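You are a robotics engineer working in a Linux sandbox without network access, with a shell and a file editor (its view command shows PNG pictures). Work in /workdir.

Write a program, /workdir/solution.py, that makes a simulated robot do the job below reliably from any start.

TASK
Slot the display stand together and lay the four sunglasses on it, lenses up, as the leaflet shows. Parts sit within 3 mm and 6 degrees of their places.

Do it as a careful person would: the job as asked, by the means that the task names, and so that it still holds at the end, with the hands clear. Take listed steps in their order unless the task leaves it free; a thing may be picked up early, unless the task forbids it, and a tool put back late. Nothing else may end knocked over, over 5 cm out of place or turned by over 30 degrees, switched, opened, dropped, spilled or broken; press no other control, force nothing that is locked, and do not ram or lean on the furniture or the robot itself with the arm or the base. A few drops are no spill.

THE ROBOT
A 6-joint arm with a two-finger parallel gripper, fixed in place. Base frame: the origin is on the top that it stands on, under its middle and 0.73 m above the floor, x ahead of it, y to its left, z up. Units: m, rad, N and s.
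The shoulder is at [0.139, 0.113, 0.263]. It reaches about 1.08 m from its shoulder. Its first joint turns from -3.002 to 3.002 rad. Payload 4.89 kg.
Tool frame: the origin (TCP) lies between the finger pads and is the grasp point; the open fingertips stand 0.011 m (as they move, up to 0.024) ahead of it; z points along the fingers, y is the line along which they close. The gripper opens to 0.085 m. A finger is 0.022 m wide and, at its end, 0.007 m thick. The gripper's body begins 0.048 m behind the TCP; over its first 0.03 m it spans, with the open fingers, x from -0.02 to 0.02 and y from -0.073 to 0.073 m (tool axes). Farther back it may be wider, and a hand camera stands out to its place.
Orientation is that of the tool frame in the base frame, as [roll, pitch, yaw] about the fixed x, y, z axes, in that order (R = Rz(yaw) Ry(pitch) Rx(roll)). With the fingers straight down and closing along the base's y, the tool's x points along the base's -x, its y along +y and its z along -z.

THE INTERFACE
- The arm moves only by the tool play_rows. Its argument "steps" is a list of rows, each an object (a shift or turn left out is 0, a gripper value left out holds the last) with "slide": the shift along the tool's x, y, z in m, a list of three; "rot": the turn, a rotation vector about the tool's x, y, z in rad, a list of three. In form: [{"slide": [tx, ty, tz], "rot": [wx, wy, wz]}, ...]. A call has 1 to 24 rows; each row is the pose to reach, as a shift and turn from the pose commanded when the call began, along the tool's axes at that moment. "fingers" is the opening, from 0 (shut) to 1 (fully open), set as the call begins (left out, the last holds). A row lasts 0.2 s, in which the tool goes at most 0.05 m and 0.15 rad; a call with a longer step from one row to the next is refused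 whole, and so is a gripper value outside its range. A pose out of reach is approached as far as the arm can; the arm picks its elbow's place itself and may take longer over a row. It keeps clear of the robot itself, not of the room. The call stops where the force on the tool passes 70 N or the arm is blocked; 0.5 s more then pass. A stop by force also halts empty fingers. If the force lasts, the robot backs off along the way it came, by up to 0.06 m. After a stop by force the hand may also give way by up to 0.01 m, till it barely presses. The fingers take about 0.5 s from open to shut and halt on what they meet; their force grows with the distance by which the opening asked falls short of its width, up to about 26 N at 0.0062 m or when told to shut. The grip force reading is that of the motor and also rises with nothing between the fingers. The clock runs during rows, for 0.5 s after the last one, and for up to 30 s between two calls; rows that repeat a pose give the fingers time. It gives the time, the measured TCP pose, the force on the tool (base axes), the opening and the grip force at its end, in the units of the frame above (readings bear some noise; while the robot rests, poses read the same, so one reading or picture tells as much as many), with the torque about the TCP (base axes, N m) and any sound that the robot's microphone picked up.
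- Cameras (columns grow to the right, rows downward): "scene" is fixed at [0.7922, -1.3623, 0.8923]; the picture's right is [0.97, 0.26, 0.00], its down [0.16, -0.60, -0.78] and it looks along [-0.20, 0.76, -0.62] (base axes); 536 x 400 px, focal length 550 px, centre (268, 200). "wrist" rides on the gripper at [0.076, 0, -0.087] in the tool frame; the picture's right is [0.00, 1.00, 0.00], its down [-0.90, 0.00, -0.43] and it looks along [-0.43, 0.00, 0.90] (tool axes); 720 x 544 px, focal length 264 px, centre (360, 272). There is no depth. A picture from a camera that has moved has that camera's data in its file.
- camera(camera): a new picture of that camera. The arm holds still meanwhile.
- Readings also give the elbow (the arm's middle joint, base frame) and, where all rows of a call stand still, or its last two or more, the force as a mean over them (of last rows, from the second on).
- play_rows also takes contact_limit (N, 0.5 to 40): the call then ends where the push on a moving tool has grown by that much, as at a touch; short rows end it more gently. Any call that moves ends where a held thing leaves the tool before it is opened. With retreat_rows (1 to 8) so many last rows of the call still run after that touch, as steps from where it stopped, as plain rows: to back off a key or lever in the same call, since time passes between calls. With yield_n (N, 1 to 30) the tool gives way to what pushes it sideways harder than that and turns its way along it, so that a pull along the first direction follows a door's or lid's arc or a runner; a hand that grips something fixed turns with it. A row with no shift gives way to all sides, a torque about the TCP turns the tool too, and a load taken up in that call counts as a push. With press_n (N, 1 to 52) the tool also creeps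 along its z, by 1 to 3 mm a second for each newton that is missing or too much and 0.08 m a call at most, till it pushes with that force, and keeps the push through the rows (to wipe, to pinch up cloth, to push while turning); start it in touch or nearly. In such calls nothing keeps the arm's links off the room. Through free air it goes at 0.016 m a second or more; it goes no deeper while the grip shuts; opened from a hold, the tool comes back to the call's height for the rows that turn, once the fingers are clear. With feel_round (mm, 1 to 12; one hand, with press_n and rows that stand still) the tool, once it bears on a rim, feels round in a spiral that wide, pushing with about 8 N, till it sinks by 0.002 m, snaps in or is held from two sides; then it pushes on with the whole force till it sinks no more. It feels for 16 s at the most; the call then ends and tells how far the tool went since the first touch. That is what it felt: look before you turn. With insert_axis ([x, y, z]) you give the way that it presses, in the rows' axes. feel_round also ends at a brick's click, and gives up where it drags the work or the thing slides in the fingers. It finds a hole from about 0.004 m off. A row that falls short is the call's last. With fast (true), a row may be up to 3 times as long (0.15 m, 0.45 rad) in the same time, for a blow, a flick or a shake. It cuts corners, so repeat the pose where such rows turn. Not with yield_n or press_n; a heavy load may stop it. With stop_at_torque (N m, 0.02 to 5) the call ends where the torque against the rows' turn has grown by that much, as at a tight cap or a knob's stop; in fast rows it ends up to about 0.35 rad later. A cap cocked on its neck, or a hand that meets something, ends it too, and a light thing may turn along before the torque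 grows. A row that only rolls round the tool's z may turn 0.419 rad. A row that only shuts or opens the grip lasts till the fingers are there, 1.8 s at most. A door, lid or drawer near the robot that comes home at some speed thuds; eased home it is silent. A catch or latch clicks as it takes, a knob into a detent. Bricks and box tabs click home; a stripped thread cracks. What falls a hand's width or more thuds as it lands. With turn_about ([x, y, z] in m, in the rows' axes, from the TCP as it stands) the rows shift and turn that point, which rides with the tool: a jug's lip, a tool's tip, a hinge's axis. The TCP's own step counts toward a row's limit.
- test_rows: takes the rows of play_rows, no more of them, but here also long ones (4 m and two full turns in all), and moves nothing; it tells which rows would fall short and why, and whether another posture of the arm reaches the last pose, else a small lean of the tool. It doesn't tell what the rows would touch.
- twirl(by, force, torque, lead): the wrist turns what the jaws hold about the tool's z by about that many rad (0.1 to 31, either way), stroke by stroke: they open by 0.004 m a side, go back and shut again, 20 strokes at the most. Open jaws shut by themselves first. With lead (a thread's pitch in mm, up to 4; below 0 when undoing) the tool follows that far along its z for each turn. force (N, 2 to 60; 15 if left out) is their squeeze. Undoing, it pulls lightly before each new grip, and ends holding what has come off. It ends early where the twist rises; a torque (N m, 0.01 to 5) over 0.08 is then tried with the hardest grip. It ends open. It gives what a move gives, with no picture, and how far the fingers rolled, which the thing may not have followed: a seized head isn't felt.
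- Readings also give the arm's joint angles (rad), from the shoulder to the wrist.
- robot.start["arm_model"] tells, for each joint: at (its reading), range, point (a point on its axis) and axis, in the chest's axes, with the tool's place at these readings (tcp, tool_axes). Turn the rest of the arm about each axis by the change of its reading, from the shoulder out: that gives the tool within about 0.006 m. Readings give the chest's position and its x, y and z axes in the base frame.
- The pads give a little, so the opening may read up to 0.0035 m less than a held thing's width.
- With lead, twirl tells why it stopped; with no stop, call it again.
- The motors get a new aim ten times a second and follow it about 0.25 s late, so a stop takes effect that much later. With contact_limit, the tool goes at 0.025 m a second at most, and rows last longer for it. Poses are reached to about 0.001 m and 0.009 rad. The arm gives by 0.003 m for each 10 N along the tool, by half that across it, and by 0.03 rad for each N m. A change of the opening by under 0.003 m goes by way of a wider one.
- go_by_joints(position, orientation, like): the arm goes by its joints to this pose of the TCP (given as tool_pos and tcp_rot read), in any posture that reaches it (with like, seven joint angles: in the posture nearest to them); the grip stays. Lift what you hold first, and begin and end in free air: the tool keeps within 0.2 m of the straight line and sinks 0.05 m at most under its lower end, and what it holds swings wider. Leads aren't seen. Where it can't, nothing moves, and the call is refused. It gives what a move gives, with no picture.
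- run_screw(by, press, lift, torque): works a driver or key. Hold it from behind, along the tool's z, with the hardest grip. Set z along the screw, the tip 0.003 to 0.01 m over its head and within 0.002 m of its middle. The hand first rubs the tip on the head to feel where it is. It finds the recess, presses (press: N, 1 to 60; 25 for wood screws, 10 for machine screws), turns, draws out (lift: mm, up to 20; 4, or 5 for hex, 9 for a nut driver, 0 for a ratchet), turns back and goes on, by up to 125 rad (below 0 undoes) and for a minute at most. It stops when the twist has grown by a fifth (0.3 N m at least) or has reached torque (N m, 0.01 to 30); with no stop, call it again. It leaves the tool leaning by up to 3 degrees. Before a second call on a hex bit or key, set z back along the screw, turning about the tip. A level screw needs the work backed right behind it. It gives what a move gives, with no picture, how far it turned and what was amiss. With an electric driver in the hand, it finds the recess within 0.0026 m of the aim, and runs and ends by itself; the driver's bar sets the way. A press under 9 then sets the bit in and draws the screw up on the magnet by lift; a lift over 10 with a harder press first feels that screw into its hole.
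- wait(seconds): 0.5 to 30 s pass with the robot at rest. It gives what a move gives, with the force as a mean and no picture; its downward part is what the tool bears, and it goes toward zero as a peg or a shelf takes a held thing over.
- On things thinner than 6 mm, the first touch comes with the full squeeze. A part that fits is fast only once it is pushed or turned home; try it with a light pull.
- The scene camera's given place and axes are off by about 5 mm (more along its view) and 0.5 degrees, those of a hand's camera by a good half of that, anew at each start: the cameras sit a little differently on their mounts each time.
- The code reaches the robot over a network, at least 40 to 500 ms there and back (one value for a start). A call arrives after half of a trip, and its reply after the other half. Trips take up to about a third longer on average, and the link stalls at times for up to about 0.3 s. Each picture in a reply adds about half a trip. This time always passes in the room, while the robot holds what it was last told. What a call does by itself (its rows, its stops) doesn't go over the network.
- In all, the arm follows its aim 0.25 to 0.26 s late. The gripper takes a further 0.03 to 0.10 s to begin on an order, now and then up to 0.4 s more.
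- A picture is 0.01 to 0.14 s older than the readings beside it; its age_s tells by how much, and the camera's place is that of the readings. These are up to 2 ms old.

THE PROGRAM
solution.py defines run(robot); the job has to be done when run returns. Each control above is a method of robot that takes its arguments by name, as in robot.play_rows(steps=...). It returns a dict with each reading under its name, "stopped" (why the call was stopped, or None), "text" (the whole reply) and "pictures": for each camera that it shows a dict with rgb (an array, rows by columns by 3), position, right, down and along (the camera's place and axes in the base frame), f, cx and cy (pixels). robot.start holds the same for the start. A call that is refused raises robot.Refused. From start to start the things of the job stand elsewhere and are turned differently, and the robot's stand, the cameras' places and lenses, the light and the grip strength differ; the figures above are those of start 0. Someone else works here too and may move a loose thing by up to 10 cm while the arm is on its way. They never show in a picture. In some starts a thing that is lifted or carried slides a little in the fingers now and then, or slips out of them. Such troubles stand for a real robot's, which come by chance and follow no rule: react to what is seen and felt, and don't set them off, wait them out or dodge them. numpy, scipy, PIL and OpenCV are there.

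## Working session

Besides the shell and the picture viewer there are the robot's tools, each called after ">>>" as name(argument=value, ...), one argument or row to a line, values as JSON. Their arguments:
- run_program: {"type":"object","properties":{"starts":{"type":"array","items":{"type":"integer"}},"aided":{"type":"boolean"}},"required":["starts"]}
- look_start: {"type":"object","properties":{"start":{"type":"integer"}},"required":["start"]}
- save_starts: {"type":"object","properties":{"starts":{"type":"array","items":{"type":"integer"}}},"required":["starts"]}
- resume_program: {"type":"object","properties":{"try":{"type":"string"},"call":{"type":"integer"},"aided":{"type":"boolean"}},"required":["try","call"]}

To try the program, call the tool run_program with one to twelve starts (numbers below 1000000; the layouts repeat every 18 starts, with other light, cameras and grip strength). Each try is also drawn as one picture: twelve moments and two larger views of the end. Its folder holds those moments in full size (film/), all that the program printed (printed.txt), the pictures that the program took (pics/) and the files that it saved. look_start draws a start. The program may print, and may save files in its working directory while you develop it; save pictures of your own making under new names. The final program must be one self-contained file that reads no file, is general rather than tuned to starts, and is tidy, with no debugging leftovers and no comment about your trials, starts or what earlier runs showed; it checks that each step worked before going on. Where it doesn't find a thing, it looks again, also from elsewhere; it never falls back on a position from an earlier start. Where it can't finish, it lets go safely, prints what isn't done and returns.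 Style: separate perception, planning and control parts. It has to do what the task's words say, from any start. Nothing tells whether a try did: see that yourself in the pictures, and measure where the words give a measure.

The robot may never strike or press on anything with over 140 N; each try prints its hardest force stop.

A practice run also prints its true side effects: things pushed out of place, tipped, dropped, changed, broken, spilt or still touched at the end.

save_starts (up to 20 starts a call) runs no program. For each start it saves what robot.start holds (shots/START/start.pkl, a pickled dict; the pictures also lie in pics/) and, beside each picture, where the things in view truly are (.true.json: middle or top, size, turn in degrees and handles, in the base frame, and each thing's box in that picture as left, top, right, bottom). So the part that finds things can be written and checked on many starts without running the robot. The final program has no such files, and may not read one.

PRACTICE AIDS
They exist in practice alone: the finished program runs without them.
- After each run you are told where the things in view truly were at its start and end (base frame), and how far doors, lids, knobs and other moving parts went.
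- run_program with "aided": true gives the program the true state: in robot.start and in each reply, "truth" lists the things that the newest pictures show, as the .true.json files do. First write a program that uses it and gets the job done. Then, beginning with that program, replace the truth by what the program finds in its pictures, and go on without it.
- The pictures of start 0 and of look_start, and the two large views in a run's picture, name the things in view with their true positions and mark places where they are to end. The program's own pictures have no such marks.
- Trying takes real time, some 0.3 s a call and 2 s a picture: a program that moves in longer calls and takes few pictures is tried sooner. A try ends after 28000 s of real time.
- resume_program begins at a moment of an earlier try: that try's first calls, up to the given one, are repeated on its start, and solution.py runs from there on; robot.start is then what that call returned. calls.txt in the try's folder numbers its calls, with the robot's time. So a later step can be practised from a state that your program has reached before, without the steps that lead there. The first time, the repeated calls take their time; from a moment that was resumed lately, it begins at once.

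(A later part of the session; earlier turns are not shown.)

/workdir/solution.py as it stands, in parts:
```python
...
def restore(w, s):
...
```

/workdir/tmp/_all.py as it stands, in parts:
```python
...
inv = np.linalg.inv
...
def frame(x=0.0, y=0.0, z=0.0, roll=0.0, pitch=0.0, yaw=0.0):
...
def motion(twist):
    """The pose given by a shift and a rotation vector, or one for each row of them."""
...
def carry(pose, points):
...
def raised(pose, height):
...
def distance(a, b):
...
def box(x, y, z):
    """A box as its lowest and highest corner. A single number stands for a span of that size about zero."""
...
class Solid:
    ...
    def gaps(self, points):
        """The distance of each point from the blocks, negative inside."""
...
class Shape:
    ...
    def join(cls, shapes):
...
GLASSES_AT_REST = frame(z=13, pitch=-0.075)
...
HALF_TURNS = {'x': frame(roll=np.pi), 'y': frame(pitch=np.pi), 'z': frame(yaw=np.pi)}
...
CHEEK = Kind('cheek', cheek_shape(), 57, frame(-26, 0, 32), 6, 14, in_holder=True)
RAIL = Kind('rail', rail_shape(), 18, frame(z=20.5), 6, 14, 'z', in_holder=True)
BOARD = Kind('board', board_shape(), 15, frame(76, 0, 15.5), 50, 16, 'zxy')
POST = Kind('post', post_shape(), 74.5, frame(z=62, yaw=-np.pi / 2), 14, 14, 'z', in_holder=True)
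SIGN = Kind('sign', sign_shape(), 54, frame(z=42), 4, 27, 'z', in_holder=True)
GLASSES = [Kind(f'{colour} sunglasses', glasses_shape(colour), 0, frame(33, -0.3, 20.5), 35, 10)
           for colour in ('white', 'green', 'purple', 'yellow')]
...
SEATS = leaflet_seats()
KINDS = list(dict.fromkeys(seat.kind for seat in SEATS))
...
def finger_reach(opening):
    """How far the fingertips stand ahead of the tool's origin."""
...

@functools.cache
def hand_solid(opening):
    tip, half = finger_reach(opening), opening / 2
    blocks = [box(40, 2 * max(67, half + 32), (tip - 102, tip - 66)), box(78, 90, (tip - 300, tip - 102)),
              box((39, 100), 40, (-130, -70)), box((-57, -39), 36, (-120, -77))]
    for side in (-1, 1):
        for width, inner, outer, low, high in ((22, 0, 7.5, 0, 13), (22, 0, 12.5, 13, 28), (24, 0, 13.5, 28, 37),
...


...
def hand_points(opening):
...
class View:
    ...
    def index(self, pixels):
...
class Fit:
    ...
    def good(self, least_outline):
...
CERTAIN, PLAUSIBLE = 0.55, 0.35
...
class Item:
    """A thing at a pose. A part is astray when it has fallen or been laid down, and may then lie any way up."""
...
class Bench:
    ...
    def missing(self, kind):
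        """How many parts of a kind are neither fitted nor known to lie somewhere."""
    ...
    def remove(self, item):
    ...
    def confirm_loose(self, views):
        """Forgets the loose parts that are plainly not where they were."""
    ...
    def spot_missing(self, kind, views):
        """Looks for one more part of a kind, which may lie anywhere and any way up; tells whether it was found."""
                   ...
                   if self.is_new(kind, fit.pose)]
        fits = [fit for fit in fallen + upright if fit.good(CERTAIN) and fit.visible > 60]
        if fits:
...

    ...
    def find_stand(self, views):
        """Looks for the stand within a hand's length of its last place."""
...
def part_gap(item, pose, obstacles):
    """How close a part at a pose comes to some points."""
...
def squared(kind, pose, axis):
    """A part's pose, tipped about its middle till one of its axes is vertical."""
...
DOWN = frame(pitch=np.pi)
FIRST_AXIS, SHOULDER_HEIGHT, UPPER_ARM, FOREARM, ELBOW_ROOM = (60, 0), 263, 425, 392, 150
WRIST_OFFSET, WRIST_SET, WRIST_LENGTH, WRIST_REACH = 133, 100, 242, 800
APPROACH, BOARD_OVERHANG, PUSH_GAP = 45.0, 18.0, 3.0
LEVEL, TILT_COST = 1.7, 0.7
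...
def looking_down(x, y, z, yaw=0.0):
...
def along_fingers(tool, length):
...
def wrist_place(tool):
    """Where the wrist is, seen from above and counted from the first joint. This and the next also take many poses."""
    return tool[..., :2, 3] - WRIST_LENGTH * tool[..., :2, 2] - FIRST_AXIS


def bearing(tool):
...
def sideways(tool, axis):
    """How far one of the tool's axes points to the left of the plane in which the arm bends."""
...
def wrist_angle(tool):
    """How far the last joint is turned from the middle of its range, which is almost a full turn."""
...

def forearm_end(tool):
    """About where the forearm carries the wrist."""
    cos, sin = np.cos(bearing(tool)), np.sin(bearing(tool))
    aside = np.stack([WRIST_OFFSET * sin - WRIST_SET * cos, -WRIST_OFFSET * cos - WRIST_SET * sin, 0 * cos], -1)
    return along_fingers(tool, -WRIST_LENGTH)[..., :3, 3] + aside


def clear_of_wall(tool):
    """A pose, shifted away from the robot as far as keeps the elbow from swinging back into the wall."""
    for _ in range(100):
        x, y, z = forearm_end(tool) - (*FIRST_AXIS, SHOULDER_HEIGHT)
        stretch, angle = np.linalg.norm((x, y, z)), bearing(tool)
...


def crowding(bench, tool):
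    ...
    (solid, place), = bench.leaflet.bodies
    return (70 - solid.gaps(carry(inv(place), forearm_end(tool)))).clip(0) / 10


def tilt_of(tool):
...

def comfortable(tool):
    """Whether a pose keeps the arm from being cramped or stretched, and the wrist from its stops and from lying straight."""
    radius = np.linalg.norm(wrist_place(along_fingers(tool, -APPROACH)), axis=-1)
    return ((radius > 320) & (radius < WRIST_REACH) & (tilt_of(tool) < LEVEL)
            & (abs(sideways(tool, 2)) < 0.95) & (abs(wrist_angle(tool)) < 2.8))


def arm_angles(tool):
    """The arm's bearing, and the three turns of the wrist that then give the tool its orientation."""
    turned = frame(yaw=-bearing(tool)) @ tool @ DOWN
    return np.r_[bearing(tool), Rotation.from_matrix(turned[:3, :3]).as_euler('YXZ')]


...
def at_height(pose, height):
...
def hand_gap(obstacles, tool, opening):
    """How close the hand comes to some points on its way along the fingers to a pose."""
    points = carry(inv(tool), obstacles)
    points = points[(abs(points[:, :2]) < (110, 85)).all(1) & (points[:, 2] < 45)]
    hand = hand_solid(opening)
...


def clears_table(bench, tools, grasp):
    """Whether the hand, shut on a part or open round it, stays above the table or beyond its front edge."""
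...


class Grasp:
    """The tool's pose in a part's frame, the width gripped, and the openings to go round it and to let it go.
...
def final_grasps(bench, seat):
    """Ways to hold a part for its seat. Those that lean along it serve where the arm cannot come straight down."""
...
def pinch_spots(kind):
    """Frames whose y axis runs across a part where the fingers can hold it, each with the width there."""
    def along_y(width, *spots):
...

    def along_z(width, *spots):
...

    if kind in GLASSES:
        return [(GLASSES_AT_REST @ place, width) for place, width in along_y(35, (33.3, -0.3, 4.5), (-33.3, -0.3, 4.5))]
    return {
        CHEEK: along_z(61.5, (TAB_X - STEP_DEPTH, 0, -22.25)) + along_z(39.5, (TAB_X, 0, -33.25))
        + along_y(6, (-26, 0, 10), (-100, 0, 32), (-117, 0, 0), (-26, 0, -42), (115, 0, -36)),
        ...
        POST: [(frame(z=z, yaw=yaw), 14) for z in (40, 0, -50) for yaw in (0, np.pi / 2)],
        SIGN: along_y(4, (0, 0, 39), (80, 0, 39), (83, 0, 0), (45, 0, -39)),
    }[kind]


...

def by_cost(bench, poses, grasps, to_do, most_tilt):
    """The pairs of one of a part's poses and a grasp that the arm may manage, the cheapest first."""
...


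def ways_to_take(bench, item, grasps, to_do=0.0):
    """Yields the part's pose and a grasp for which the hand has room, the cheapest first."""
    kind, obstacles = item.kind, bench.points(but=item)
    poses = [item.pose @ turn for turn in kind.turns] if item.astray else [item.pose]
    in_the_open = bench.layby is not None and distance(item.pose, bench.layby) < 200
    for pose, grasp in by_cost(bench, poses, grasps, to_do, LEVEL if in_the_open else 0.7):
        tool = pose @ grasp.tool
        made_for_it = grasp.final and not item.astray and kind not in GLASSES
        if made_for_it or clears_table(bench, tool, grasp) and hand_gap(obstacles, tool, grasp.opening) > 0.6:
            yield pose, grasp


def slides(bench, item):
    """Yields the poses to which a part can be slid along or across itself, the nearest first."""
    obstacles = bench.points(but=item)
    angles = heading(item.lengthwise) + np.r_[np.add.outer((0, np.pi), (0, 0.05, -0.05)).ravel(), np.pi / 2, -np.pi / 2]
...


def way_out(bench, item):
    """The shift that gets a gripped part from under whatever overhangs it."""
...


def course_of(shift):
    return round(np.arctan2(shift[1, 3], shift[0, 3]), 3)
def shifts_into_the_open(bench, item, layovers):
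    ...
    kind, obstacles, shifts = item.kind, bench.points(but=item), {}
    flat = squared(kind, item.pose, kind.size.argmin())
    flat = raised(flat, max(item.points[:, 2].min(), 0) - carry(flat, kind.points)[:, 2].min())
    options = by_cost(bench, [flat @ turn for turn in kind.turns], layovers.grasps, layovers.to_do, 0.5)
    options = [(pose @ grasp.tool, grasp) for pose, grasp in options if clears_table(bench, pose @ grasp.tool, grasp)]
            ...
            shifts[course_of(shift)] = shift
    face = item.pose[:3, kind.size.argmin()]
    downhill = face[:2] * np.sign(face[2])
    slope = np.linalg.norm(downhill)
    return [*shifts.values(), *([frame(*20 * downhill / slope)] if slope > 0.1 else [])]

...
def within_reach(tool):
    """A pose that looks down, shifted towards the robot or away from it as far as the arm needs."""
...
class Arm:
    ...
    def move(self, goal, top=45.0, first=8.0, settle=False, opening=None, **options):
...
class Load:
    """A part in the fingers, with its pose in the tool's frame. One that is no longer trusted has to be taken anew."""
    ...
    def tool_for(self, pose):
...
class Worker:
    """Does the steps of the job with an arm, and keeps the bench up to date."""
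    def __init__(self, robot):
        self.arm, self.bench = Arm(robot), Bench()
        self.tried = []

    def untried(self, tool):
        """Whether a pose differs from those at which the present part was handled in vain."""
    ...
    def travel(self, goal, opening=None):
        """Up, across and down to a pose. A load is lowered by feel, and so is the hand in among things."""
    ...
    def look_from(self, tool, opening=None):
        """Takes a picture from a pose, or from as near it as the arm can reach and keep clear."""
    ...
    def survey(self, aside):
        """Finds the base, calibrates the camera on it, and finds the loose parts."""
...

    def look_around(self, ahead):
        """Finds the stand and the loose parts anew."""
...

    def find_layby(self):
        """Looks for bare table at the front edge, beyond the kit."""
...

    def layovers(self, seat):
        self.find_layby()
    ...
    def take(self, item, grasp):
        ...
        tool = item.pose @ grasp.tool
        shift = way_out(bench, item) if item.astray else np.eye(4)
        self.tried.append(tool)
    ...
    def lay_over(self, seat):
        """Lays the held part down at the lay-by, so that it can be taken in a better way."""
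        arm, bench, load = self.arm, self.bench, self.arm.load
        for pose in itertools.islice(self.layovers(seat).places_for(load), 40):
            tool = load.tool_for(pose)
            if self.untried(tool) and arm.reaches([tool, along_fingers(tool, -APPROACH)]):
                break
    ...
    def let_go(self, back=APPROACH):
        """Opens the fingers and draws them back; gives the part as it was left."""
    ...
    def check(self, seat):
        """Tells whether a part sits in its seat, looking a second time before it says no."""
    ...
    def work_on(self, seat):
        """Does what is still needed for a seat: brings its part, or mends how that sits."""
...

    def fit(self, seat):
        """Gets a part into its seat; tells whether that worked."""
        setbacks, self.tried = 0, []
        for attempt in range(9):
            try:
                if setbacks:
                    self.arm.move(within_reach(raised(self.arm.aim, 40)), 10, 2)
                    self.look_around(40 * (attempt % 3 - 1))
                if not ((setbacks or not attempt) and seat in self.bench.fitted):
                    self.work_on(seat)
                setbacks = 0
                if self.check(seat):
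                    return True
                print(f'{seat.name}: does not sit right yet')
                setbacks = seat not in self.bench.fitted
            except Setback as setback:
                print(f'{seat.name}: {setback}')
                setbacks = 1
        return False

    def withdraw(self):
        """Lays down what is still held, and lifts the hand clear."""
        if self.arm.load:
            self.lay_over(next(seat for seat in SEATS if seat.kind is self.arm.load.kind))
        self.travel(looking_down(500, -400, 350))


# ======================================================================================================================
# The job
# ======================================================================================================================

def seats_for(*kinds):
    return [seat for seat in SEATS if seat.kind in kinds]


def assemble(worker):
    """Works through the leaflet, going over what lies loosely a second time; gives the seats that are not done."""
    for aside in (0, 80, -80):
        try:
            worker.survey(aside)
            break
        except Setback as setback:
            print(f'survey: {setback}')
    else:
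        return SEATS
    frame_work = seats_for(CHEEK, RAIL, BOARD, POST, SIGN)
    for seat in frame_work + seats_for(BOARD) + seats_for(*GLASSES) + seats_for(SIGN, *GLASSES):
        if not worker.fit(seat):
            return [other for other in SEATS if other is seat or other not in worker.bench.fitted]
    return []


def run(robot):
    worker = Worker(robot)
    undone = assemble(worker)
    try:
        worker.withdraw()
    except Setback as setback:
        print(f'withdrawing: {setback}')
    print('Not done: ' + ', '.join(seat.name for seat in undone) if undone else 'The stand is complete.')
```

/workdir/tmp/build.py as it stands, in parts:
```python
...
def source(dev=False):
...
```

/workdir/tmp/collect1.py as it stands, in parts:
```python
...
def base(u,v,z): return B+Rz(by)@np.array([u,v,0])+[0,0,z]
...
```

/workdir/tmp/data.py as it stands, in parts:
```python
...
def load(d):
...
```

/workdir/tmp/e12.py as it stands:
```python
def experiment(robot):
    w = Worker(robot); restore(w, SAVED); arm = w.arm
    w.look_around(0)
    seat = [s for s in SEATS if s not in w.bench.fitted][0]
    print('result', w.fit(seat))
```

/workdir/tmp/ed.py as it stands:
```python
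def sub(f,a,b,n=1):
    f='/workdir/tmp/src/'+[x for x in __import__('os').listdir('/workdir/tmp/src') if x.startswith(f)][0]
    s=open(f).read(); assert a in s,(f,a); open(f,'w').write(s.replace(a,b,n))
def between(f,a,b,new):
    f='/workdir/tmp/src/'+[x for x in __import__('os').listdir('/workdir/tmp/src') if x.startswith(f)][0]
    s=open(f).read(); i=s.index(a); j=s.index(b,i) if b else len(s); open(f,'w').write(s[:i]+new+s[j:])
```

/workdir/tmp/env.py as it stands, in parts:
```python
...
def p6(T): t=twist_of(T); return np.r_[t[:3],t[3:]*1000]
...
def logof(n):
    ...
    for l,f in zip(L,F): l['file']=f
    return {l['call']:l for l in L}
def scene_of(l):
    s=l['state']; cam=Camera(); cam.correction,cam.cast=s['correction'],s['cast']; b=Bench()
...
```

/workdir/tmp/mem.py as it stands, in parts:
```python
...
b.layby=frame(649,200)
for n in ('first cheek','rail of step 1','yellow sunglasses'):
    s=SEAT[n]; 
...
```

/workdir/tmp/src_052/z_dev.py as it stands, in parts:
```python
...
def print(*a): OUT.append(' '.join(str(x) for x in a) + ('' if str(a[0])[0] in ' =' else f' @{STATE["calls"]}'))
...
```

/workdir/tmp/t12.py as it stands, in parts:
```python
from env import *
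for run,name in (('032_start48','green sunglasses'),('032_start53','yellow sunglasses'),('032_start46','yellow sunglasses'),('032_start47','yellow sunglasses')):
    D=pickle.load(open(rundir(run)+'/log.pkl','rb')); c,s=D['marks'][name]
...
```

```bash
cd /workdir/tmp; cat > p1.py <<'EOF'
from ed import *
sub('b_', "box(78, 90, (tip - 300, tip - 102)),\n              box((39, 100), 40, (-130, -70)), box((-57, -39), 36, (-120, -77))]",
 "box(78, 90, (tip - 205, tip - 102)),\n              box(120, 120, (tip - 330, tip - 205)), box((39, 100), 40, (-130, -70)), box((-57, -39), 36, (-120, -77))]")
between('d_', 'def forearm_end', 'def clear_of_wall', '''def forearm_end(tool):
    """Where the forearm carries the wrist."""
    left = np.stack([-np.sin(bearing(tool)), np.cos(bearing(tool)), np.zeros_like(bearing(tool))], -1)
    second_axis = np.cross(left, tool[..., :3, 2])
    second_axis /= np.maximum(np.linalg.norm(second_axis, axis=-1, keepdims=True), 1e-9)
    return along_fingers(tool, -WRIST_LENGTH)[..., :3, 3] + WRIST_SET * second_axis - WRIST_OFFSET * left


''')
sub('d_', "FIRST_AXIS, SHOULDER_HEIGHT, UPPER_ARM, FOREARM, ELBOW_ROOM = (60, 0), 263, 425, 392, 150\nWRIST_OFFSET, WRIST_SET, WRIST_LENGTH, WRIST_REACH = 133, 100, 242, 800",
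 "SHOULDER, UPPER_ARM, FOREARM, ELBOW_ROOM = (60, 0, 263), 425, 392, 150\nWRIST_OFFSET, WRIST_SET, WRIST_LENGTH, WRIST_REACH, WRIST_ROOM = 133, 100, 242, 800, 70")
sub('d_', "- FIRST_AXIS\n", "- SHOULDER[:2]\n")
sub('d_', "forearm_end(tool) - (*FIRST_AXIS, SHOULDER_HEIGHT)", "forearm_end(tool) - SHOULDER")
sub('d_', "return (70 - solid.gaps(", "return (WRIST_ROOM - solid.gaps(")
between('d_', 'def comfortable', 'def arm_angles', '''def comfortable(tool):
    """Whether a pose keeps the arm from being cramped or stretched, and the wrist off its stops and off the table."""
    before = along_fingers(tool, -APPROACH)
    return ((np.linalg.norm(wrist_place(before), axis=-1) > 320) & (tilt_of(tool) < LEVEL)
            & (np.linalg.norm(forearm_end(before) - SHOULDER, axis=-1) < WRIST_REACH)
            & (forearm_end(tool)[..., 2] > WRIST_ROOM + 10)
            & (abs(sideways(tool, 2)) < 0.95) & (abs(wrist_angle(tool)) < 2.8))


''')
sub('d_', "def clears_table", '''def wrist_gap(obstacles, tool):
    """How close the wrist and the forearm's end come to some points."""
    axis = np.linspace(along_fingers(tool, -WRIST_LENGTH)[:3, 3], forearm_end(tool), 4)
    return np.linalg.norm(obstacles[:, None] - axis, axis=2).min() - WRIST_ROOM


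def clears_table''')
sub('d_', "points[(abs(points[:, :2]) < (110, 85)).all(1) & (points[:, 2] < 45)]", "points[(abs(points[:, :2]) < (110, 85)).all(1) & (points[:, 2] < 45)]")
between('d_', "    if kind in GLASSES:\n        return [(GLASSES_AT_REST", "    return {\n        CHEEK: along_z", '''    if kind in GLASSES:
        spots = along_y(35, (33.3, -0.3, 4.5), (-33.3, -0.3, 4.5), (42, -0.3, -3.5), (-42, -0.3, -3.5))
        return [(GLASSES_AT_REST @ place, width) for place, width in spots + along_z(5, (25, 11, 5), (-25, 11, 5))]
''')
sub('d_', "SIGN: along_y(4, (0, 0, 39), (80, 0, 39), (83, 0, 0), (45, 0, -39)),", "SIGN: along_y(4, (0, 0, 39), (80, 0, 39), (83, 0, 0), (45, 0, -39))\n        + [(frame(87, 0, -53, yaw=np.pi / 2), 15.6)],")
between('d_', '@functools.cache\ndef pinches', 'def by_cost', '''def between_pads(kind, tool, width):
    """Whether a part has a face to offer to each pad."""
    x, y, z = carry(inv(tool), kind.points).T
    touched = y[(abs(x) < 10) & (abs(z - finger_reach(width) + 15) < 15) & (abs(y) > width / 2 - 1.5)]
    return min((touched > 0).sum(), (touched < 0).sum()) > 1


@functools.cache
def pinches(kind):
    """Ways to hold a part from any side, which serve to move it."""
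    grasps = []
    for (rank, (place, width)), side, depth, flip in itertools.product(
            enumerate(pinch_spots(kind)), np.radians(np.arange(0, 360, 15)), (11, 6, 3.5, 1.8, 0.5), (0, np.pi)):
        tool = place @ frame(pitch=side) @ frame(z=depth - finger_reach(width), yaw=flip)
        if between_pads(kind, tool, width) and hand_gap(kind.points, tool, width + 7) > 1:
            cost = 0.2 + 0.02 * rank - depth / 60 + 0.2 * abs(np.sin(2 * side))
            grasps.append(Grasp(tool, width, 7, 10, final=False, cost=cost))
    return grasps


def resting_faces(kind):
    """Yields the ways in which a part can rest, centred on the table, and whether it then lies flat."""
    overturned = HALF_TURNS['x'] @ (inv(GLASSES_AT_REST) if kind in GLASSES else np.eye(4))
    sides = [frame(**{axis: turn}) for axis in ('roll', 'pitch') for turn in (np.pi / 2, -np.pi / 2)]
    for number, face in enumerate([np.eye(4), overturned, *sides]):
        points = carry(face, kind.points)
        flat = np.ptp(points[:, 2]) < kind.size.min() + 2
        if flat or number == 0:
            yield frame(*-points.mean(0)[:2], -points[:, 2].min()) @ face, flat


def tipped_ways(kind, face):
    """Yields poses from which a part that is let go falls flat on a face, each with a cost."""
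    points = carry(face, kind.points)
    length, width = np.eye(3)[np.argsort(-np.ptp(points[:, :2], axis=0))]
    for turn, side in itertools.product((0.5 * length, 0.3 * width, 0.6 * width), (1, -1)):
        tip = motion(np.r_[0, 0, 0, side * turn])
        lowest = points[carry(tip, points)[:, 2].argmin()]
        yield frame(*lowest * (1, 1, 0) - carry(tip, lowest)) @ tip @ face, 0.4 + np.linalg.norm(turn)


class Layovers:
    """How to get from any grasp on a part to a final one, by laying it down at the lay-by and taking it anew.

    It may stand upright there or lie flat. With the gripped end out over the table's edge, the hand can lie level.
    """

    def __init__(self, bench, kind, finals):
        self.bench, self.kind, self.grasps = bench, kind, finals + pinches(kind)
        self.rests, self.releases, self.outcomes, self.risks = self._ways_to_lay()
        taking = np.array([np.min([self._efforts(self.rests @ turn @ grasp.tool, grasp) for turn in kind.turns], 0)
                           for grasp in self.grasps])
        laying = np.array([np.min([self._efforts(self.releases @ turn @ grasp.tool, grasp) for turn in kind.turns], 0)
                           for grasp in pinches(kind)])
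        costs = np.array([grasp.cost for grasp in self.grasps])
        self.to_do = np.r_[np.zeros(len(finals)), np.full(len(laying), np.inf)]
        for _ in range(3):
            self.onward = 1 + self.risks + (taking + (costs + self.to_do)[:, None]).min(0)[self.outcomes]
            self.to_do[len(finals):] = (laying + self.onward).min(1)

    def _ways_to_lay(self):
        """The poses of rest; the poses in which to let go; and for each of these its pose of rest and its risk."""
        rests, releases = [], []
        for (face, flat), inside in itertools.product(resting_faces(self.kind), (120, 35, 20, 10)):
            ways = [(face, 0), *(tipped_ways(self.kind, face) if flat and inside > 30 else ())]
            for yaw in np.radians(np.arange(0, 360, 10)):
                place = self.bench.layby @ frame(-inside, yaw=yaw)
                releases += [(place @ way, len(rests), cost + 6 / inside) for way, cost in ways]
                rests.append(place @ face)
        return np.array(rests), *map(np.array, zip(*releases))

    def _efforts(self, tools, grasp):
        possible = comfortable(tools)
        possible[possible] = clears_table(self.bench, tools[possible], grasp)
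        return np.where(possible, TILT_COST * tilt_of(tools) + abs(wrist_angle(tools)) / 50, np.inf)

    def places_for(self, load):
        """Yields the tool's pose at which to let the held part go and the pose that this then takes, the best first."""
        tools, obstacles = load.tool_for(self.releases), self.bench.points()
        costs = self._efforts(tools, load.grasp) + self.onward
        for k in np.argsort(costs)[:np.isfinite(costs).sum()]:
            rest = self.rests[self.outcomes[k]]
            if min(hand_gap(obstacles, tools[k], load.grasp.release), wrist_gap(obstacles, tools[k]) + 15,
                   part_gap(load, rest, obstacles)) > 15:
                yield tools[k], rest


''')
between('d_', 'def ways_to_take', 'def slides', '''def ways_to_take(bench, item, grasps, to_do=0.0):
    """Yields the part's pose and a grasp for which the hand has room, the cheapest first."""
    kind, obstacles = item.kind, bench.points(but=item)
    poses = [item.pose @ turn for turn in kind.turns] if item.astray else [item.pose]
    in_the_open = bench.layby is not None and distance(item.pose, bench.layby) < 200
    for pose, grasp in by_cost(bench, poses, grasps, to_do, LEVEL if in_the_open else 1.1):
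        tool = pose @ grasp.tool
        made_for_it = grasp.final and not item.astray and kind not in GLASSES
        if made_for_it and kind.in_holder or (
                clears_table(bench, tool, grasp) and (tilt_of(tool) < 0.7 or wrist_gap(obstacles, tool) > 0)
                and hand_gap(obstacles, tool, grasp.opening) > (-1 if made_for_it else 0.6)):
            yield pose, grasp


''')
between('d_', 'def way_out', 'def course_of', '''def way_out(bench, item, grasp):
    """The shift that gets a gripped part and the hand from under whatever overhangs them."""
    def rises(pose, margin):
        return all(min(part_gap(item, raised(pose, height), obstacles),
                       hand_gap(obstacles, raised(pose, height) @ grasp.tool, grasp.width)) > min(height / 8 - 2, margin)
                   for height in range(4, 130, 4))

    obstacles = bench.points(but=item)
    obstacles = obstacles[(obstacles[:, 2] > item.points[:, 2].min()) & (abs(obstacles - item.middle) < 300).all(1)]
    poses = list(slides(bench, item))
    free = itertools.chain((pose for pose in poses if distance(pose, item.pose) < 32 and rises(pose, 2)),
                           (pose for pose in poses if rises(pose, -1.5)))
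    return next(free, item.pose) @ inv(item.pose)


''')
sub('d_', "    flat = squared(kind, item.pose, kind.size.argmin())\n    flat = raised(flat, max(item.points[:, 2].min(), 0) - carry(flat, kind.points)[:, 2].min())\n",
 "    face = item.pose[:3, kind.size.argmin()]\n    flat = item.pose if abs(face[2]) > 0.99 else squared(kind, item.pose, kind.size.argmin())\n    flat = raised(flat, max(item.points[:, 2].min(), 0) - carry(flat, kind.points)[:, 2].min())\n")
sub('d_', "    face = item.pose[:3, kind.size.argmin()]\n    downhill", "    downhill")
EOF
python3 p1.py; cat > t89.py <<'EOF'
from env import *
for run,c,name in (('052_start89',574,'green sunglasses'),('052_start87',604,'yellow sunglasses'),('052_start89',530,'green sunglasses')):
    L=logof(run); l=L[c]; nxt=L[min(k for k in L if k>c)]; v,b,h=scene_of(l if c==530 else nxt); seat=SEAT[name]
    if b.layby is None: b.layby=scene_of(nxt)[1].layby
    it=[i for i in b.loose if i.kind is seat.kind][0]; print(run,it.middle,it.pose[2,:3],it.points[:,2].min())
    t=time.time(); lo=Layovers(b,seat.kind,final_grasps(b,seat)); print(len(lo.grasps),np.isfinite(lo.to_do).sum(),time.time()-t)
    O=list(itertools.islice(ways_to_take(b,it,lo.grasps,lo.to_do),4))
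    for p,g in O: T=p@g.tool; print('  ',g.width,g.tool[:3,3],100*g.tool[:3,2],round(tilt_of(T),2),round(lo.to_do[lo.grasps.index(g)],2),round(carry(T,hand_points(g.width))[:,2].min(),1),round(hand_gap(b.points(it),T,g.opening),1))
    if O:
        g=O[0][1]; t=time.time(); print('  way out',way_out(b,it,g)[:2,3],time.time()-t); b.remove(it)
        while not g.final:
            ld=Load(seat.kind,g,inv(g.tool)); T,rest=next(lo.places_for(ld)); print('   lay',p6(inv(b.layby)@rest)[:3],rest[2,:3],'held',(T@ld.hold)[2,:3],'tool',T[:3,2],wrist_angle(T))
            it=Item(seat.kind,rest,True); p,g=next(ways_to_take(b,it,lo.grasps,lo.to_do)); print('   take',g.final,g.width,g.tool[:3,3],(p@g.tool)[:3,2],wrist_angle(p@g.tool))
EOF
time python3 t89.py
```

```text
052_start89 [ 369.61 -288.45   12.49] [ 0.06  0.04 -1.  ] 1.1250064077179296
898 898 8.422673463821411
   35 [-44.83  -0.3  -10.61] [18.57  0.   98.26] 0.25 6.02 3.9 3.4
   35 [-44.83  -0.3  -10.61] [18.57  0.   98.26] 0.25 6.05 3.9 3.4
   35 [-37.77  -0.3   -7.39] [18.57  0.   98.26] 0.25 7.36 1.2 2.0
   35 [-49.11  -0.3   -9.2 ] [43.37  0.   90.11] 0.51 7.55 1.8 1.5
  way out [0. 0.] 2.8779308795928955
   lay [-8.82 -2.37 19.96] [ 0.07 -0.   -1.  ] held [ 0.07 -0.   -1.  ] tool [ 0.2   0.17 -0.97] 0.8488951127026321
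   take False 35 [51.45 -0.3   4.65] [-0.54 -0.45 -0.71] -2.7497878300717975
   lay [-119.42    2.51    0.  ] [-0.  0.  1.] held [0.56 0.   0.83] tool [-0.98  0.18  0.11] 0.010940206583532102
   take True 35 [32.83  2.32 34.89] [-0.03 -0.18 -0.98] -0.23849362016833975
052_start87 [ 227.34 -222.48   14.31] [ 0.08  0.01 -1.  ] 3.835391505394739
793 793 8.077712774276733
   35 [43.06 -0.3   0.42] [-7.49  0.   99.72] 0.01 6.12 3.8 15.8
   35 [43.44 -0.3  -4.57] [-7.49  0.   99.72] 0.01 6.05 8.8 17.3
   35 [-40.33  -0.3  -10.86] [-7.49  0.   99.72] 0.01 6.05 8.3 7.0
   35 [34.48 -0.3  -1.43] [-7.49  0.   99.72] 0.01 6.05 4.9 23.1
  way out [-0.  0.] 1.6735069751739502
   lay [-10.16  -2.64  19.96] [ 0.07 -0.   -1.  ] held [ 0.07 -0.   -1.  ] tool [ 0.  0. -1.] 0.1496972016791175
   take False 5 [30.73 34.1  20.32] [-0.42  0.91  0.  ] -1.5707963267948593
   lay [-17.62  -1.    -0.  ] [-0. -0.  1.] held [-0. -0.  1.] tool [-0.82  0.57 -0.02] 1.4906234940510146
   take True 35 [32.83  3.68 31.74] [-0.31  0.11 -0.94] -1.817424417057468
052_start89 [ 451.4  -380.17  104.29] [0.03 0.96 0.29] 87.5416128761553
896 896 4.738663911819458
   5 [24.56 31.91 19.86] [  -0. -100.    0.] 0.3 2.98 114.1 6.6
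   5 [24.56 31.91 19.86] [  -0. -100.    0.] 0.3 3.0 114.1 6.6
   5 [24.56 33.61 19.86] [  -0. -100.    0.] 0.3 2.98 115.7 7.9
   5 [24.56 33.61 19.86] [  -0. -100.    0.] 0.3 3.0 115.7 7.9
  way out [1.95 4.6 ] 2.283461570739746
   lay [-34.     2.38   0.  ] [-0.  0.  1.] held [-0.    0.48  0.88] tool [-0.3  -0.82 -0.48] -1.0689105620387496
   take True 35 [32.83  2.32 34.89] [-0.06 -0.17 -0.98] -0.39331059601409524
real	0m29.344s
user	0m34.431s
sys	0m0.044s
```

```bash
cd /workdir/tmp; cat > p2.py <<'EOF'
from ed import *
sub('d_', "(abs(z - finger_reach(width) + 15) < 15)", "(abs(z - finger_reach(width) + 16) < 14)")
sub('d_', "Grasp(tool, width, 7, 10, final=False, cost=cost)", "Grasp(tool, width, 7, 7, final=False, cost=cost)")
between('d_', 'def tipped_ways', 'class Layovers', '''def tipped_ways(kind, face):
    """Yields poses from which a part that is let go falls flat on a face, each with its lowest point and a cost."""
    points = carry(face, kind.points)
    length, width = np.eye(3)[np.argsort(-np.ptp(points[:, :2], axis=0))]
    for turn, side in itertools.product((0.5 * length, 0.3 * width, 0.6 * width), (1, -1)):
        tip = motion(np.r_[0, 0, 0, side * turn])
        heights = carry(tip, points)[:, 2]
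        lowest = points[heights < heights.min() + 0.5].mean(0)
        yield frame(*lowest * (1, 1, 0) - carry(tip, lowest)) @ tip @ face, lowest, 0.4 + np.linalg.norm(turn)


''')
between('d_', "            ways = [(face, 0)", "        return np.array(rests)", '''            ways = [(face, np.zeros(3), 0), *(tipped_ways(self.kind, face) if flat and inside > 30 else ())]
            for yaw in np.radians(np.arange(0, 360, 10)):
                place = frame(-inside, yaw=yaw)
                releases += [(self.bench.layby @ place @ way, len(rests), cost + (16 / inside) ** 2)
                             for way, lowest, cost in ways if carry(place, lowest)[0] < -8]
                rests.append(self.bench.layby @ place @ face)
''')
between('d_', "    poses = list(slides(bench, item))", "    return next(free", '''    near = itertools.takewhile(lambda pose: distance(pose, item.pose) < 32, slides(bench, item))
    free = itertools.chain((pose for pose in near if rises(pose, 2)),
                           (pose for pose in slides(bench, item) if rises(pose, -1.5)))
''')
sub('c_', "fit.good(CERTAIN) and fit.visible > 60", "fit.good(0.5) and fit.visible > 60")
sub('e_', "        self.tried = []\n\n    def untried", "        self.tried, self.setbacks = [], 0\n        self.vantages = itertools.cycle((0, 60, -40))\n\n    def untried")
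between('e_', "    def look_around", "    def find_layby", '''    def look_around(self):
        """Finds the stand and the loose parts anew, looking again from elsewhere while a part is missing."""
        bench, held = self.bench, self.arm.load and self.arm.load.kind
        for ahead in itertools.islice(self.vantages, 3):
            x, y = bench.base.pose[:2, 3]
            places = [y, y - 240, y + 250] + ([] if bench.layby is None else [bench.layby[1, 3]])
            views = [self.look_from(looking_down(max(x, 380) + ahead, place, 330)) for place in places]
            bench.find_stand(views)
            bench.confirm_loose(views)
            for kind in KINDS:
                while bench.missing(kind) > (kind is held) and bench.spot_missing(kind, views):
                    pass
            if not any(bench.missing(kind) > (kind is held) for kind in KINDS):
                return

''')
sub('e_', "    def layovers(self, seat):", "    @functools.cache\n    def layovers(self, seat):")
sub('e_', "shift = way_out(bench, item) if item.astray else np.eye(4)", "shift = way_out(bench, item, grasp) if item.astray or item in bench.loose and not kind.in_holder else np.eye(4)")
between('e_', "        for pose in itertools.islice(self.layovers(seat).places_for(load), 40):", "            if self.untried(tool) and arm", "        for tool, pose in itertools.islice(self.layovers(seat).places_for(load), 40):\n")
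between('e_', "    def fit(self, seat):", None, '''    def fit(self, seat):
        """Gets a part into its seat; tells whether that worked."""
        lost, self.tried = False, []
        for attempt in range(9):
            try:
                if lost:
                    self.back_off()
                    self.look_around()
                if not ((lost or not attempt) and seat in self.bench.fitted):
                    self.work_on(seat)
                if self.check(seat):
                    return True
                print(f'{seat.name}: does not sit right yet')
                lost = seat not in self.bench.fitted
            except Setback as setback:
                print(f'{seat.name}: {setback}')
                lost = True
            self.setbacks += lost
        return False

    def back_off(self):
        self.arm.move(within_reach(raised(self.arm.aim, 40)), 10, 2)

    def put_aside(self):
        """Lowers what is held onto the table beyond the kit, as it hangs."""
        arm = self.arm
        self.travel(frame(*(450, self.bench.points()[:, 1].max() + 150) - arm.aim[:2, 3]) @ at_height(arm.aim, 200))
        arm.move(at_height(arm.aim, 20), 5, contact_limit=1.5)
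        self.let_go()

    def withdraw(self):
        """Lays down what is still held, and lifts the hand clear."""
        for attempt in range(3):
            try:
                if self.arm.load and attempt:
                    self.put_aside()
                elif self.arm.load:
                    self.lay_over(next(seat for seat in SEATS if seat.kind is self.arm.load.kind))
                self.travel(looking_down(500, -400, 350))
                return
            except Setback as setback:
                print(f'withdrawing: {setback}')
''')
between('f_', "def assemble", None, '''def assemble(worker):
    """Works through the leaflet; gives the seats that are not done.

    What lies loosely is checked again at the end of its stage, and so is all that a mishap may have knocked.
    """
    for aside in (0, 80, -80):
        try:
            worker.survey(aside)
            break
        except Setback as setback:
            print(f'survey: {setback}')
    else:
        return SEATS
    queue = seats_for(CHEEK, RAIL, BOARD, POST, SIGN) + seats_for(BOARD) + seats_for(*GLASSES) + seats_for(SIGN, *GLASSES)
    while queue:
        seat, setbacks = queue.pop(0), worker.setbacks
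        if not worker.fit(seat):
            return [other for other in SEATS if other is seat or other not in worker.bench.fitted]
        if setbacks < worker.setbacks < 20:
            queue[:0] = [other for other in seats_for(RAIL, BOARD) if other in worker.bench.fitted and other is not seat]
    return []


def run(robot):
    worker = Worker(robot)
    undone = assemble(worker)
    worker.withdraw()
    print('Not done: ' + ', '.join(seat.name for seat in undone) if undone else 'The stand is complete.')
''')
EOF
python3 p2.py; sed -i 's/w.look_around(0)/w.look_around()/' e12.py; time python3 t89.py
```

```text
052_start89 [ 369.61 -288.45   12.49] [ 0.06  0.04 -1.  ] 1.1250064077179296
869 869 8.255174160003662
   35 [-37.77  -0.3   -7.39] [18.57  0.   98.26] 0.25 9.36 1.2 2.0
   35 [-37.77  -0.3   -7.39] [18.57  0.   98.26] 0.25 9.68 1.2 2.0
   35 [-49.11  -0.3   -9.2 ] [43.37  0.   90.11] 0.51 9.54 1.8 1.5
   35 [-49.11  -0.3   -9.2 ] [43.37  0.   90.11] 0.51 9.81 1.8 1.5
  way out [4.85 1.23] 0.8384237289428711
   lay [-34.38   2.58  19.96] [ 0.07  0.   -1.  ] held [ 0.07  0.   -1.  ] tool [-0.26  0.   -0.97] 0.012514926472463508
   take False 35 [34.48 -0.3  -1.43] [ 0.  0. -1.] -3.1252606264957445
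   lay [-8.82 -2.37 19.96] [ 0.07 -0.   -1.  ] held [ 0.07 -0.   -1.  ] tool [ 0.  0. -1.] 0.6831009335660287
   take False 35 [51.45 -0.3   4.65] [-0.54 -0.45 -0.71] -2.7497878300717975
   lay [-119.42    2.51    0.  ] [-0.  0.  1.] held [0.56 0.   0.83] tool [-0.98  0.18  0.11] 0.010940206583532102
   take True 35 [32.83  2.32 34.89] [-0.03 -0.18 -0.98] -0.23849362016833975
052_start87 [ 227.34 -222.48   14.31] [ 0.08  0.01 -1.  ] 3.835391505394739
764 764 8.648389101028442
   35 [34.48 -0.3  -1.43] [-7.49  0.   99.72] 0.01 6.36 4.9 23.1
   35 [-31.93  -0.3   -6.42] [-7.49  0.   99.72] 0.01 6.36 4.6 7.1
   35 [34.58 -0.3  -2.73] [-7.49  0.   99.72] 0.01 6.36 6.2 23.3
   35 [34.48 -0.3  -1.43] [-7.49  0.   99.72] 0.01 6.4 4.9 23.1
  way out [-0.  0.] 0.25016021728515625
   lay [-21.82  -1.92  19.96] [ 0.07 -0.   -1.  ] held [ 0.07 -0.   -1.  ] tool [-0.  0. -1.] -0.5058889198718742
   take False 35 [64.52 -0.3   8.43] [-0.84  0.48 -0.26] -0.0913010747217008
   lay [-121.4    -2.17    0.  ] [ 0. -0.  1.] held [ 0.56 -0.    0.83] tool [ 0.79 -0.46 -0.4 ] -0.6193159714206337
   take True 35 [32.83  3.68 31.74] [ 0.17  0.29 -0.94] 2.743518334128473
052_start89 [ 451.4  -380.17  104.29] [0.03 0.96 0.29] 87.5416128761553
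867 867 4.896077394485474
   5 [24.56 31.91 19.86] [  -0. -100.    0.] 0.3 3.01 114.1 6.6
   5 [24.56 31.91 19.86] [  -0. -100.    0.] 0.3 3.03 114.1 6.6
   5 [24.56 33.61 19.86] [  -0. -100.    0.] 0.3 3.01 115.7 7.9
   5 [24.56 33.61 19.86] [  -0. -100.    0.] 0.3 3.03 115.7 7.9
  way out [1.95 4.6 ] 0.23493576049804688
   lay [-34.     2.38   0.  ] [-0.  0.  1.] held [-0.    0.48  0.88] tool [-0.3  -0.82 -0.48] -1.0689105620387496
   take True 35 [32.83  2.32 34.89] [-0.06 -0.17 -0.98] -0.39331059601409524
real	0m24.442s
user	0m29.061s
sys	0m0.088s
```

```bash
cd /workdir/tmp; cat > multi.py <<'EOF'
"""multi.py EXPFILE RUN:CALL ...  -> solution.py that picks the saved state by the tool's place"""
import glob,sys,pickle,base64,build
s=build.source(True); S=[]
for a in sys.argv[2:]:
    run,c=a.split(':'); D=pickle.load(open(glob.glob('/workdir/runs/'+run+'*/log.pkl')[0],'rb'))
    S.append([(l['call'],l['state']) for l in D['log'] if l['call']==int(c)][0])
s+=f"\nimport base64\nALL=pickle.loads(base64.b64decode({base64.b64encode(pickle.dumps(S))!r}))\n"
s+='''
def pick(robot):
    c, s = min(ALL, key=lambda cs: np.linalg.norm(cs[1]['pose'][:3, 3] - 1000 * np.array(robot.start['tool_pos'])))
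    STATE['calls'] = c; return s
'''+open(sys.argv[1]).read()
open('/workdir/solution.py','w').write(s)
EOF
cat > e13.py <<'EOF'
def experiment(robot):
    w = Worker(robot); restore(w, pick(robot)); arm = w.arm
    w.look_around()
    seats = [s for s in SEATS if s not in w.bench.fitted]
    seat = ([s for s in seats if any(i.kind is s.kind and i.astray for i in w.bench.loose)] or seats)[0]
    print('result', w.fit(seat))
EOF
python3 multi.py e13.py 052_start84:53 052_start85:29 052_start86:419 052_start87:577 052_start88:411 052_start89:515; for r in 84 85 86 87 88 89; do grep -v "^[ =]" ../runs/052_start$r*/trace.txt | head -30 | cut -c1-120; echo; done
```

```text
second cheek: the cheek slipped out of the fingers @53
second cheek: the cheek is not where it was @64
second cheek: the cheek is not where it was @76
second cheek: no cheek was found @84
second cheek: the cheek is not where it was @95
second cheek: the cheek is not where it was @106
second cheek: the cheek is not where it was @117
second cheek: the cheek is not where it was @128
second cheek: the cheek is not where it was @139
Not done: second cheek, rail of step 1, rail of step 2, rail of step 3, rail of step 4, board of step 1, board of step 2
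chaos second cheek:FAIL/97 @140
end calls 140 clock 389.8 cpu 134 @140

first cheek: the cheek slipped out of the fingers @29
first cheek: the cheek is not where it was @40
first cheek: the cheek is not where it was @51
first cheek: the cheek is not where it was @62
first cheek: something is in the way @83
first cheek: the cheek does not go in @147
first cheek: the cheek does not go in @233
first cheek: the cheek does not go in @299
first cheek: something is in the way @331
withdrawing: something is in the way @335
Not done: first cheek, second cheek, rail of step 1, rail of step 2, rail of step 3, rail of step 4, board of step 1, bo
chaos first cheek:FAIL/315 @335
end calls 335 clock 688.0 cpu 146 @335

rail of step 3: the rail slipped out of the fingers @137
board of step 2: the board slipped out of the fingers @262
sign: the sign slipped out of the fingers @419
sign: the sign cannot be gripped where it lies @432
sign: the sign cannot be gripped where it lies @445
sign: the sign cannot be gripped where it lies @458
sign: the sign cannot be gripped where it lies @471
sign: the sign cannot be gripped where it lies @484
sign: the sign cannot be gripped where it lies @497
sign: the sign cannot be gripped where it lies @510
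sign: the sign cannot be gripped where it lies @523
green sunglasses: the green sunglasses cannot be gripped where it lies @557
green sunglasses: the green sunglasses cannot be gripped where it lies @568
green sunglasses: the green sunglasses cannot be gripped where it lies @579
green sunglasses: the green sunglasses cannot be gripped where it lies @591
green sunglasses: the green sunglasses cannot be gripped where it lies @602
green sunglasses: the green sunglasses cannot be gripped where it lies @613
green sunglasses: the green sunglasses cannot be gripped where it lies @625
green sunglasses: the green sunglasses cannot be gripped where it lies @636
green sunglasses: the green sunglasses cannot be gripped where it lies @647
Not done: sign, green sunglasses, purple sunglasses, yellow sunglasses @649
chaos rail of step 3:ok/75, board of step 2:ok/47, sign:FAIL/117, green sunglasses:FAIL/94 @649
end calls 649 clock 1556.4 cpu 345 @649

second cheek: the cheek does not go all the way in @68
board of step 4: the board slipped out of the fingers @278
first post: the post slipped out of the fingers @324
first post: the post does not meet the stand where it should @347
first post: the post does not meet the stand where it should @362
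sign: the sign slipped out of the fingers @453
yellow sunglasses: the yellow sunglasses slipped out of the fingers @577
yellow sunglasses: the yellow sunglasses cannot be gripped where it lies @590
yellow sunglasses: the yellow sunglasses cannot be gripped where it lies @604
yellow sunglasses: the yellow sunglasses cannot be gripped where it lies @618
yellow sunglasses: the yellow sunglasses cannot be gripped where it lies @632
yellow sunglasses: the yellow sunglasses cannot be gripped where it lies @646
yellow sunglasses: the yellow sunglasses cannot be gripped where it lies @660
yellow sunglasses: the yellow sunglasses cannot be gripped where it lies @674
yellow sunglasses: the yellow sunglasses cannot be gripped where it lies @688
yellow sunglasses: the yellow sunglasses cannot be gripped where it lies @705
yellow sunglasses: the yellow sunglasses cannot be gripped where it lies @719
yellow sunglasses: the yellow sunglasses cannot be gripped where it lies @733
yellow sunglasses: the yellow sunglasses cannot be gripped where it lies @747
yellow sunglasses: the yellow sunglasses cannot be gripped where it lies @761
yellow sunglasses: the yellow sunglasses cannot be gripped where it lies @775
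yellow sunglasses: the yellow sunglasses cannot be gripped where it lies @789
yellow sunglasses: the yellow sunglasses cannot be gripped where it lies @803
yellow sunglasses: the yellow sunglasses cannot be gripped where it lies @817
Not done: yellow sunglasses @819
chaos board of step 4:ok/46, first post:ok/100, sign:ok/50, yellow sunglasses:FAIL/124, yellow sunglasses:FAIL/118 @819
end calls 819 clock 2110.3 cpu 399 @819

second cheek: the cheek slipped out of the fingers @57
rail of step 3: the rail slipped out of the fingers @154
rail of step 4: the rail does not go in @299
board of step 4: the board slipped out of the fingers @411
board of step 4: the fingers missed the board @430
board of step 4: the fingers missed the board @449
board of step 4: does not sit right yet @566
board of step 4: does not sit right yet @576
board of step 4: does not sit right yet @586
board of step 4: does not sit right yet @596
board of step 4: does not sit right yet @606
board of step 4: does not sit right yet @616
second post: the post slipped out of the fingers @658
board of step 4: does not sit right yet @812
board of step 4: does not sit right yet @825
board of step 4: does not sit right yet @838
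board of step 4: does not sit right yet @851
board of step 4: does not sit right yet @864
green sunglasses: the green sunglasses slipped out of the fingers @908
purple sunglasses: the purple sunglasses does not go in @1009
purple sunglasses: the purple sunglasses does not go in @1074
purple sunglasses: the purple sunglasses does not go in @1157
purple sunglasses: the purple sunglasses does not go in @1222
purple sunglasses: the purple sunglasses does not go in @1304
purple sunglasses: the purple sunglasses does not go in @1369
purple sunglasses: the purple sunglasses does not go in @1451
purple sunglasses: the purple sunglasses does not go in @1516
purple sunglasses: the purple sunglasses does not go in @1599
Not done: purple sunglasses, yellow sunglasses @1609
chaos second cheek:ok/49, rail of step 3:ok/91, board of step 4:FAIL/218, second post:ok/127, green sunglasses:ok/48, pu

first cheek: the cheek does not go all the way in @39
rail of step 4: the rail slipped out of the fingers @169
second post: the post slipped out of the fingers @352
sign: the sign slipped out of the fingers @425
green sunglasses: the green sunglasses slipped out of the fingers @515
green sunglasses: the green sunglasses is not where it was @544
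green sunglasses: the green sunglasses cannot be gripped where it lies @559
green sunglasses: the green sunglasses cannot be gripped where it lies @574
green sunglasses: the green sunglasses cannot be gripped where it lies @589
green sunglasses: the green sunglasses cannot be gripped where it lies @604
green sunglasses: the green sunglasses cannot be gripped where it lies @619
green sunglasses: the green sunglasses cannot be gripped where it lies @634
green sunglasses: the green sunglasses cannot be gripped where it lies @649
green sunglasses: the green sunglasses cannot be gripped where it lies @705
green sunglasses: the green sunglasses cannot be gripped where it lies @720
green sunglasses: the green sunglasses cannot be gripped where it lies @735
green sunglasses: the green sunglasses cannot be gripped where it lies @750
green sunglasses: the green sunglasses cannot be gripped where it lies @765
green sunglasses: the green sunglasses cannot be gripped where it lies @780
green sunglasses: the green sunglasses cannot be gripped where it lies @795
green sunglasses: the green sunglasses cannot be gripped where it lies @810
green sunglasses: the green sunglasses cannot be gripped where it lies @847
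Not done: green sunglasses @848
chaos rail of step 4:ok/51, second post:ok/71, sign:ok/58, green sunglasses:FAIL/149, green sunglasses:FAIL/150 @848
end calls 848 clock 2112.4 cpu 501 @848

Traceback (most recent call last):
  File "/workdir/tmp/multi.py", line 6, in <module>
    S.append([(l['call'],l['state']) for l in D['log'] if l['call']==int(c)][0])
             ~~~~~~~~~~~~~~~~~~~~~~~~~~~~~~~~~~~~~~~~~~~~~~~~~~~~~~~~~~~~~~~^^^
IndexError: list index out of range
```

```bash
cd /workdir/tmp; sed -i "s/if l\['call'\]==int(c)\]\[0\])/if l['call']>=int(c)][0]); print(run,S[-1][0])/" multi.py; python3 multi.py e13.py 052_start84:53 052_start85:29 052_start86:419 052_start87:577 052_start88:411 052_start89:515; ls ../runs | tail -12; sed -n 50,60p ../runs/052_start84*/calls.txt | cut -c1-100
```

```text
052_start84 56
052_start85 32
052_start86 422
052_start87 580
052_start88 414
052_start89 518
047_start82
047_start83
048_start72
049_start0
050_start72
051_start0
052_start84
052_start85
052_start86
052_start87
052_start88
052_start89
50 126.2 s play_rows
51 129.6 s play_rows
52 130.7 s play_rows
53 131.9 s play_rows
54 133.7 s play_rows
55 136.0 s play_rows
56 136.1 s camera
57 139.4 s play_rows
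58 139.4 s camera
59 143.9 s play_rows
60 144.0 s camera
```

>>> resume_program(
  try="052_start84",
  call=56,
  aided=true,
)

```text
start 84: the program ran to its end; ended at 349 s after 84 calls; force stops 0; side effects: none; picture: runs/053_start84/film.png
truly, at the start (base frame, m): stand base middle [0.398, -0.443, 0.009], turned 88.0 degrees; stepped cheek middle [0.363, -0.123, 0.057], turned 94.0 degrees; forked post middle [0.535, -0.103, 0.075], turned 94.0 degrees; stepped cheek middle [0.36, -0.087, 0.057], turned 94.0 degrees; forked post middle [0.531, -0.048, 0.075], turned 94.0 degrees; mirror sign middle [0.376, -0.048, 0.054], turned -176.0 degrees; front rail middle [0.493, -0.763, 0.018], turned -180.0 degrees; shelf board middle [0.528, -0.661, 0.015], turned 180.0 degrees; white sunglasses middle [0.508, -0.212, 0.013], turned -179.0 degrees; front rail middle [0.321, -0.764, 0.018], turned -180.0 degrees; shelf board middle [0.342, -0.661, 0.015], turned 180.0 degrees; green sunglasses middle [0.333, -0.277, 0.013], turned -180.0 degrees; front rail middle [0.493, -0.727, 0.018], turned -180.0 degrees; shelf board middle [0.528, -0.581, 0.015], turned 180.0 degrees; purple sunglasses middle [0.506, -0.283, 0.013], turned -170.0 degrees; front rail middle [0.321, -0.728, 0.018], turned -180.0 degrees
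truly, at the end (base frame, m): stand base middle [0.398, -0.443, 0.009], turned 88.0 degrees; stepped cheek middle [0.409, -0.393, 0.057], turned 88.0 degrees; forked post middle [0.535, -0.103, 0.075], turned 94.0 degrees; stepped cheek middle [0.407, -0.493, 0.057], turned 88.0 degrees; forked post middle [0.531, -0.048, 0.075], turned 94.0 degrees; mirror sign middle [0.376, -0.048, 0.054], turned -176.0 degrees; front rail middle [0.493, -0.763, 0.018], turned -180.0 degrees; shelf board middle [0.528, -0.661, 0.015], turned 180.0 degrees; white sunglasses middle [0.508, -0.212, 0.013], turned -179.0 degrees; front rail middle [0.321, -0.764, 0.018], turned -180.0 degrees; shelf board middle [0.342, -0.661, 0.015], turned 180.0 degrees; green sunglasses middle [0.333, -0.277, 0.013], turned -180.0 degrees; front rail middle [0.493, -0.727, 0.018], turned -180.0 degrees; shelf board middle [0.528, -0.581, 0.015], turned 180.0 degrees; purple sunglasses middle [0.506, -0.283, 0.013], turned -170.0 degrees; front rail middle [0.321, -0.728, 0.018], turned -180.0 degrees
second cheek: the cheek is not where it was @79
result True @140
end calls 140 clock 348.8 cpu 46 @140
```

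>>> resume_program(
  try="052_start85",
  call=32,
  aided=true,
)

```text
start 85: the program ran to its end; ended at 161 s after 33 calls; force stops 0; side effects: none; picture: runs/054_start85/film.png
truly, at the start (base frame, m): stand base middle [0.414, -0.426, 0.009], turned 86.0 degrees; stepped cheek middle [0.303, -0.149, 0.057], turned 92.0 degrees; forked post middle [0.476, -0.134, 0.075], turned 92.0 degrees; stepped cheek middle [0.302, -0.113, 0.057], turned 92.0 degrees; forked post middle [0.474, -0.078, 0.075], turned 92.0 degrees; mirror sign middle [0.318, -0.075, 0.054], turned -178.0 degrees; front rail middle [0.511, -0.759, 0.018], turned -178.0 degrees; shelf board middle [0.54, -0.651, 0.015], turned -179.0 degrees; white sunglasses middle [0.552, -0.221, 0.013], turned 180.0 degrees; front rail middle [0.339, -0.764, 0.018], turned -178.0 degrees; shelf board middle [0.354, -0.654, 0.015], turned -179.0 degrees; green sunglasses middle [0.358, -0.284, 0.013], turned 175.0 degrees; front rail middle [0.51, -0.723, 0.018], turned -178.0 degrees; shelf board middle [0.538, -0.571, 0.015], turned -179.0 degrees; purple sunglasses middle [0.541, -0.288, 0.013], turned 179.0 degrees; front rail middle [0.338, -0.728, 0.018], turned -178.0 degrees
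truly, at the end (base frame, m): stand base middle [0.414, -0.426, 0.009], turned 86.0 degrees; stepped cheek middle [0.428, -0.377, 0.057], turned 86.0 degrees; forked post middle [0.476, -0.134, 0.075], turned 92.0 degrees; stepped cheek middle [0.302, -0.113, 0.057], turned 92.0 degrees; forked post middle [0.474, -0.078, 0.075], turned 92.0 degrees; mirror sign middle [0.318, -0.075, 0.054], turned -178.0 degrees; front rail middle [0.511, -0.759, 0.018], turned -178.0 degrees; shelf board middle [0.54, -0.651, 0.015], turned -179.0 degrees; white sunglasses middle [0.552, -0.221, 0.013], turned 180.0 degrees; front rail middle [0.339, -0.764, 0.018], turned -178.0 degrees; shelf board middle [0.354, -0.654, 0.015], turned -179.0 degrees; green sunglasses middle [0.358, -0.284, 0.013], turned 175.0 degrees; front rail middle [0.51, -0.723, 0.018], turned -178.0 degrees; shelf board middle [0.538, -0.571, 0.015], turned -179.0 degrees; purple sunglasses middle [0.541, -0.288, 0.013], turned 179.0 degrees; front rail middle [0.338, -0.728, 0.018], turned -178.0 degrees
result True @65
end calls 65 clock 160.6 cpu 14 @65
```

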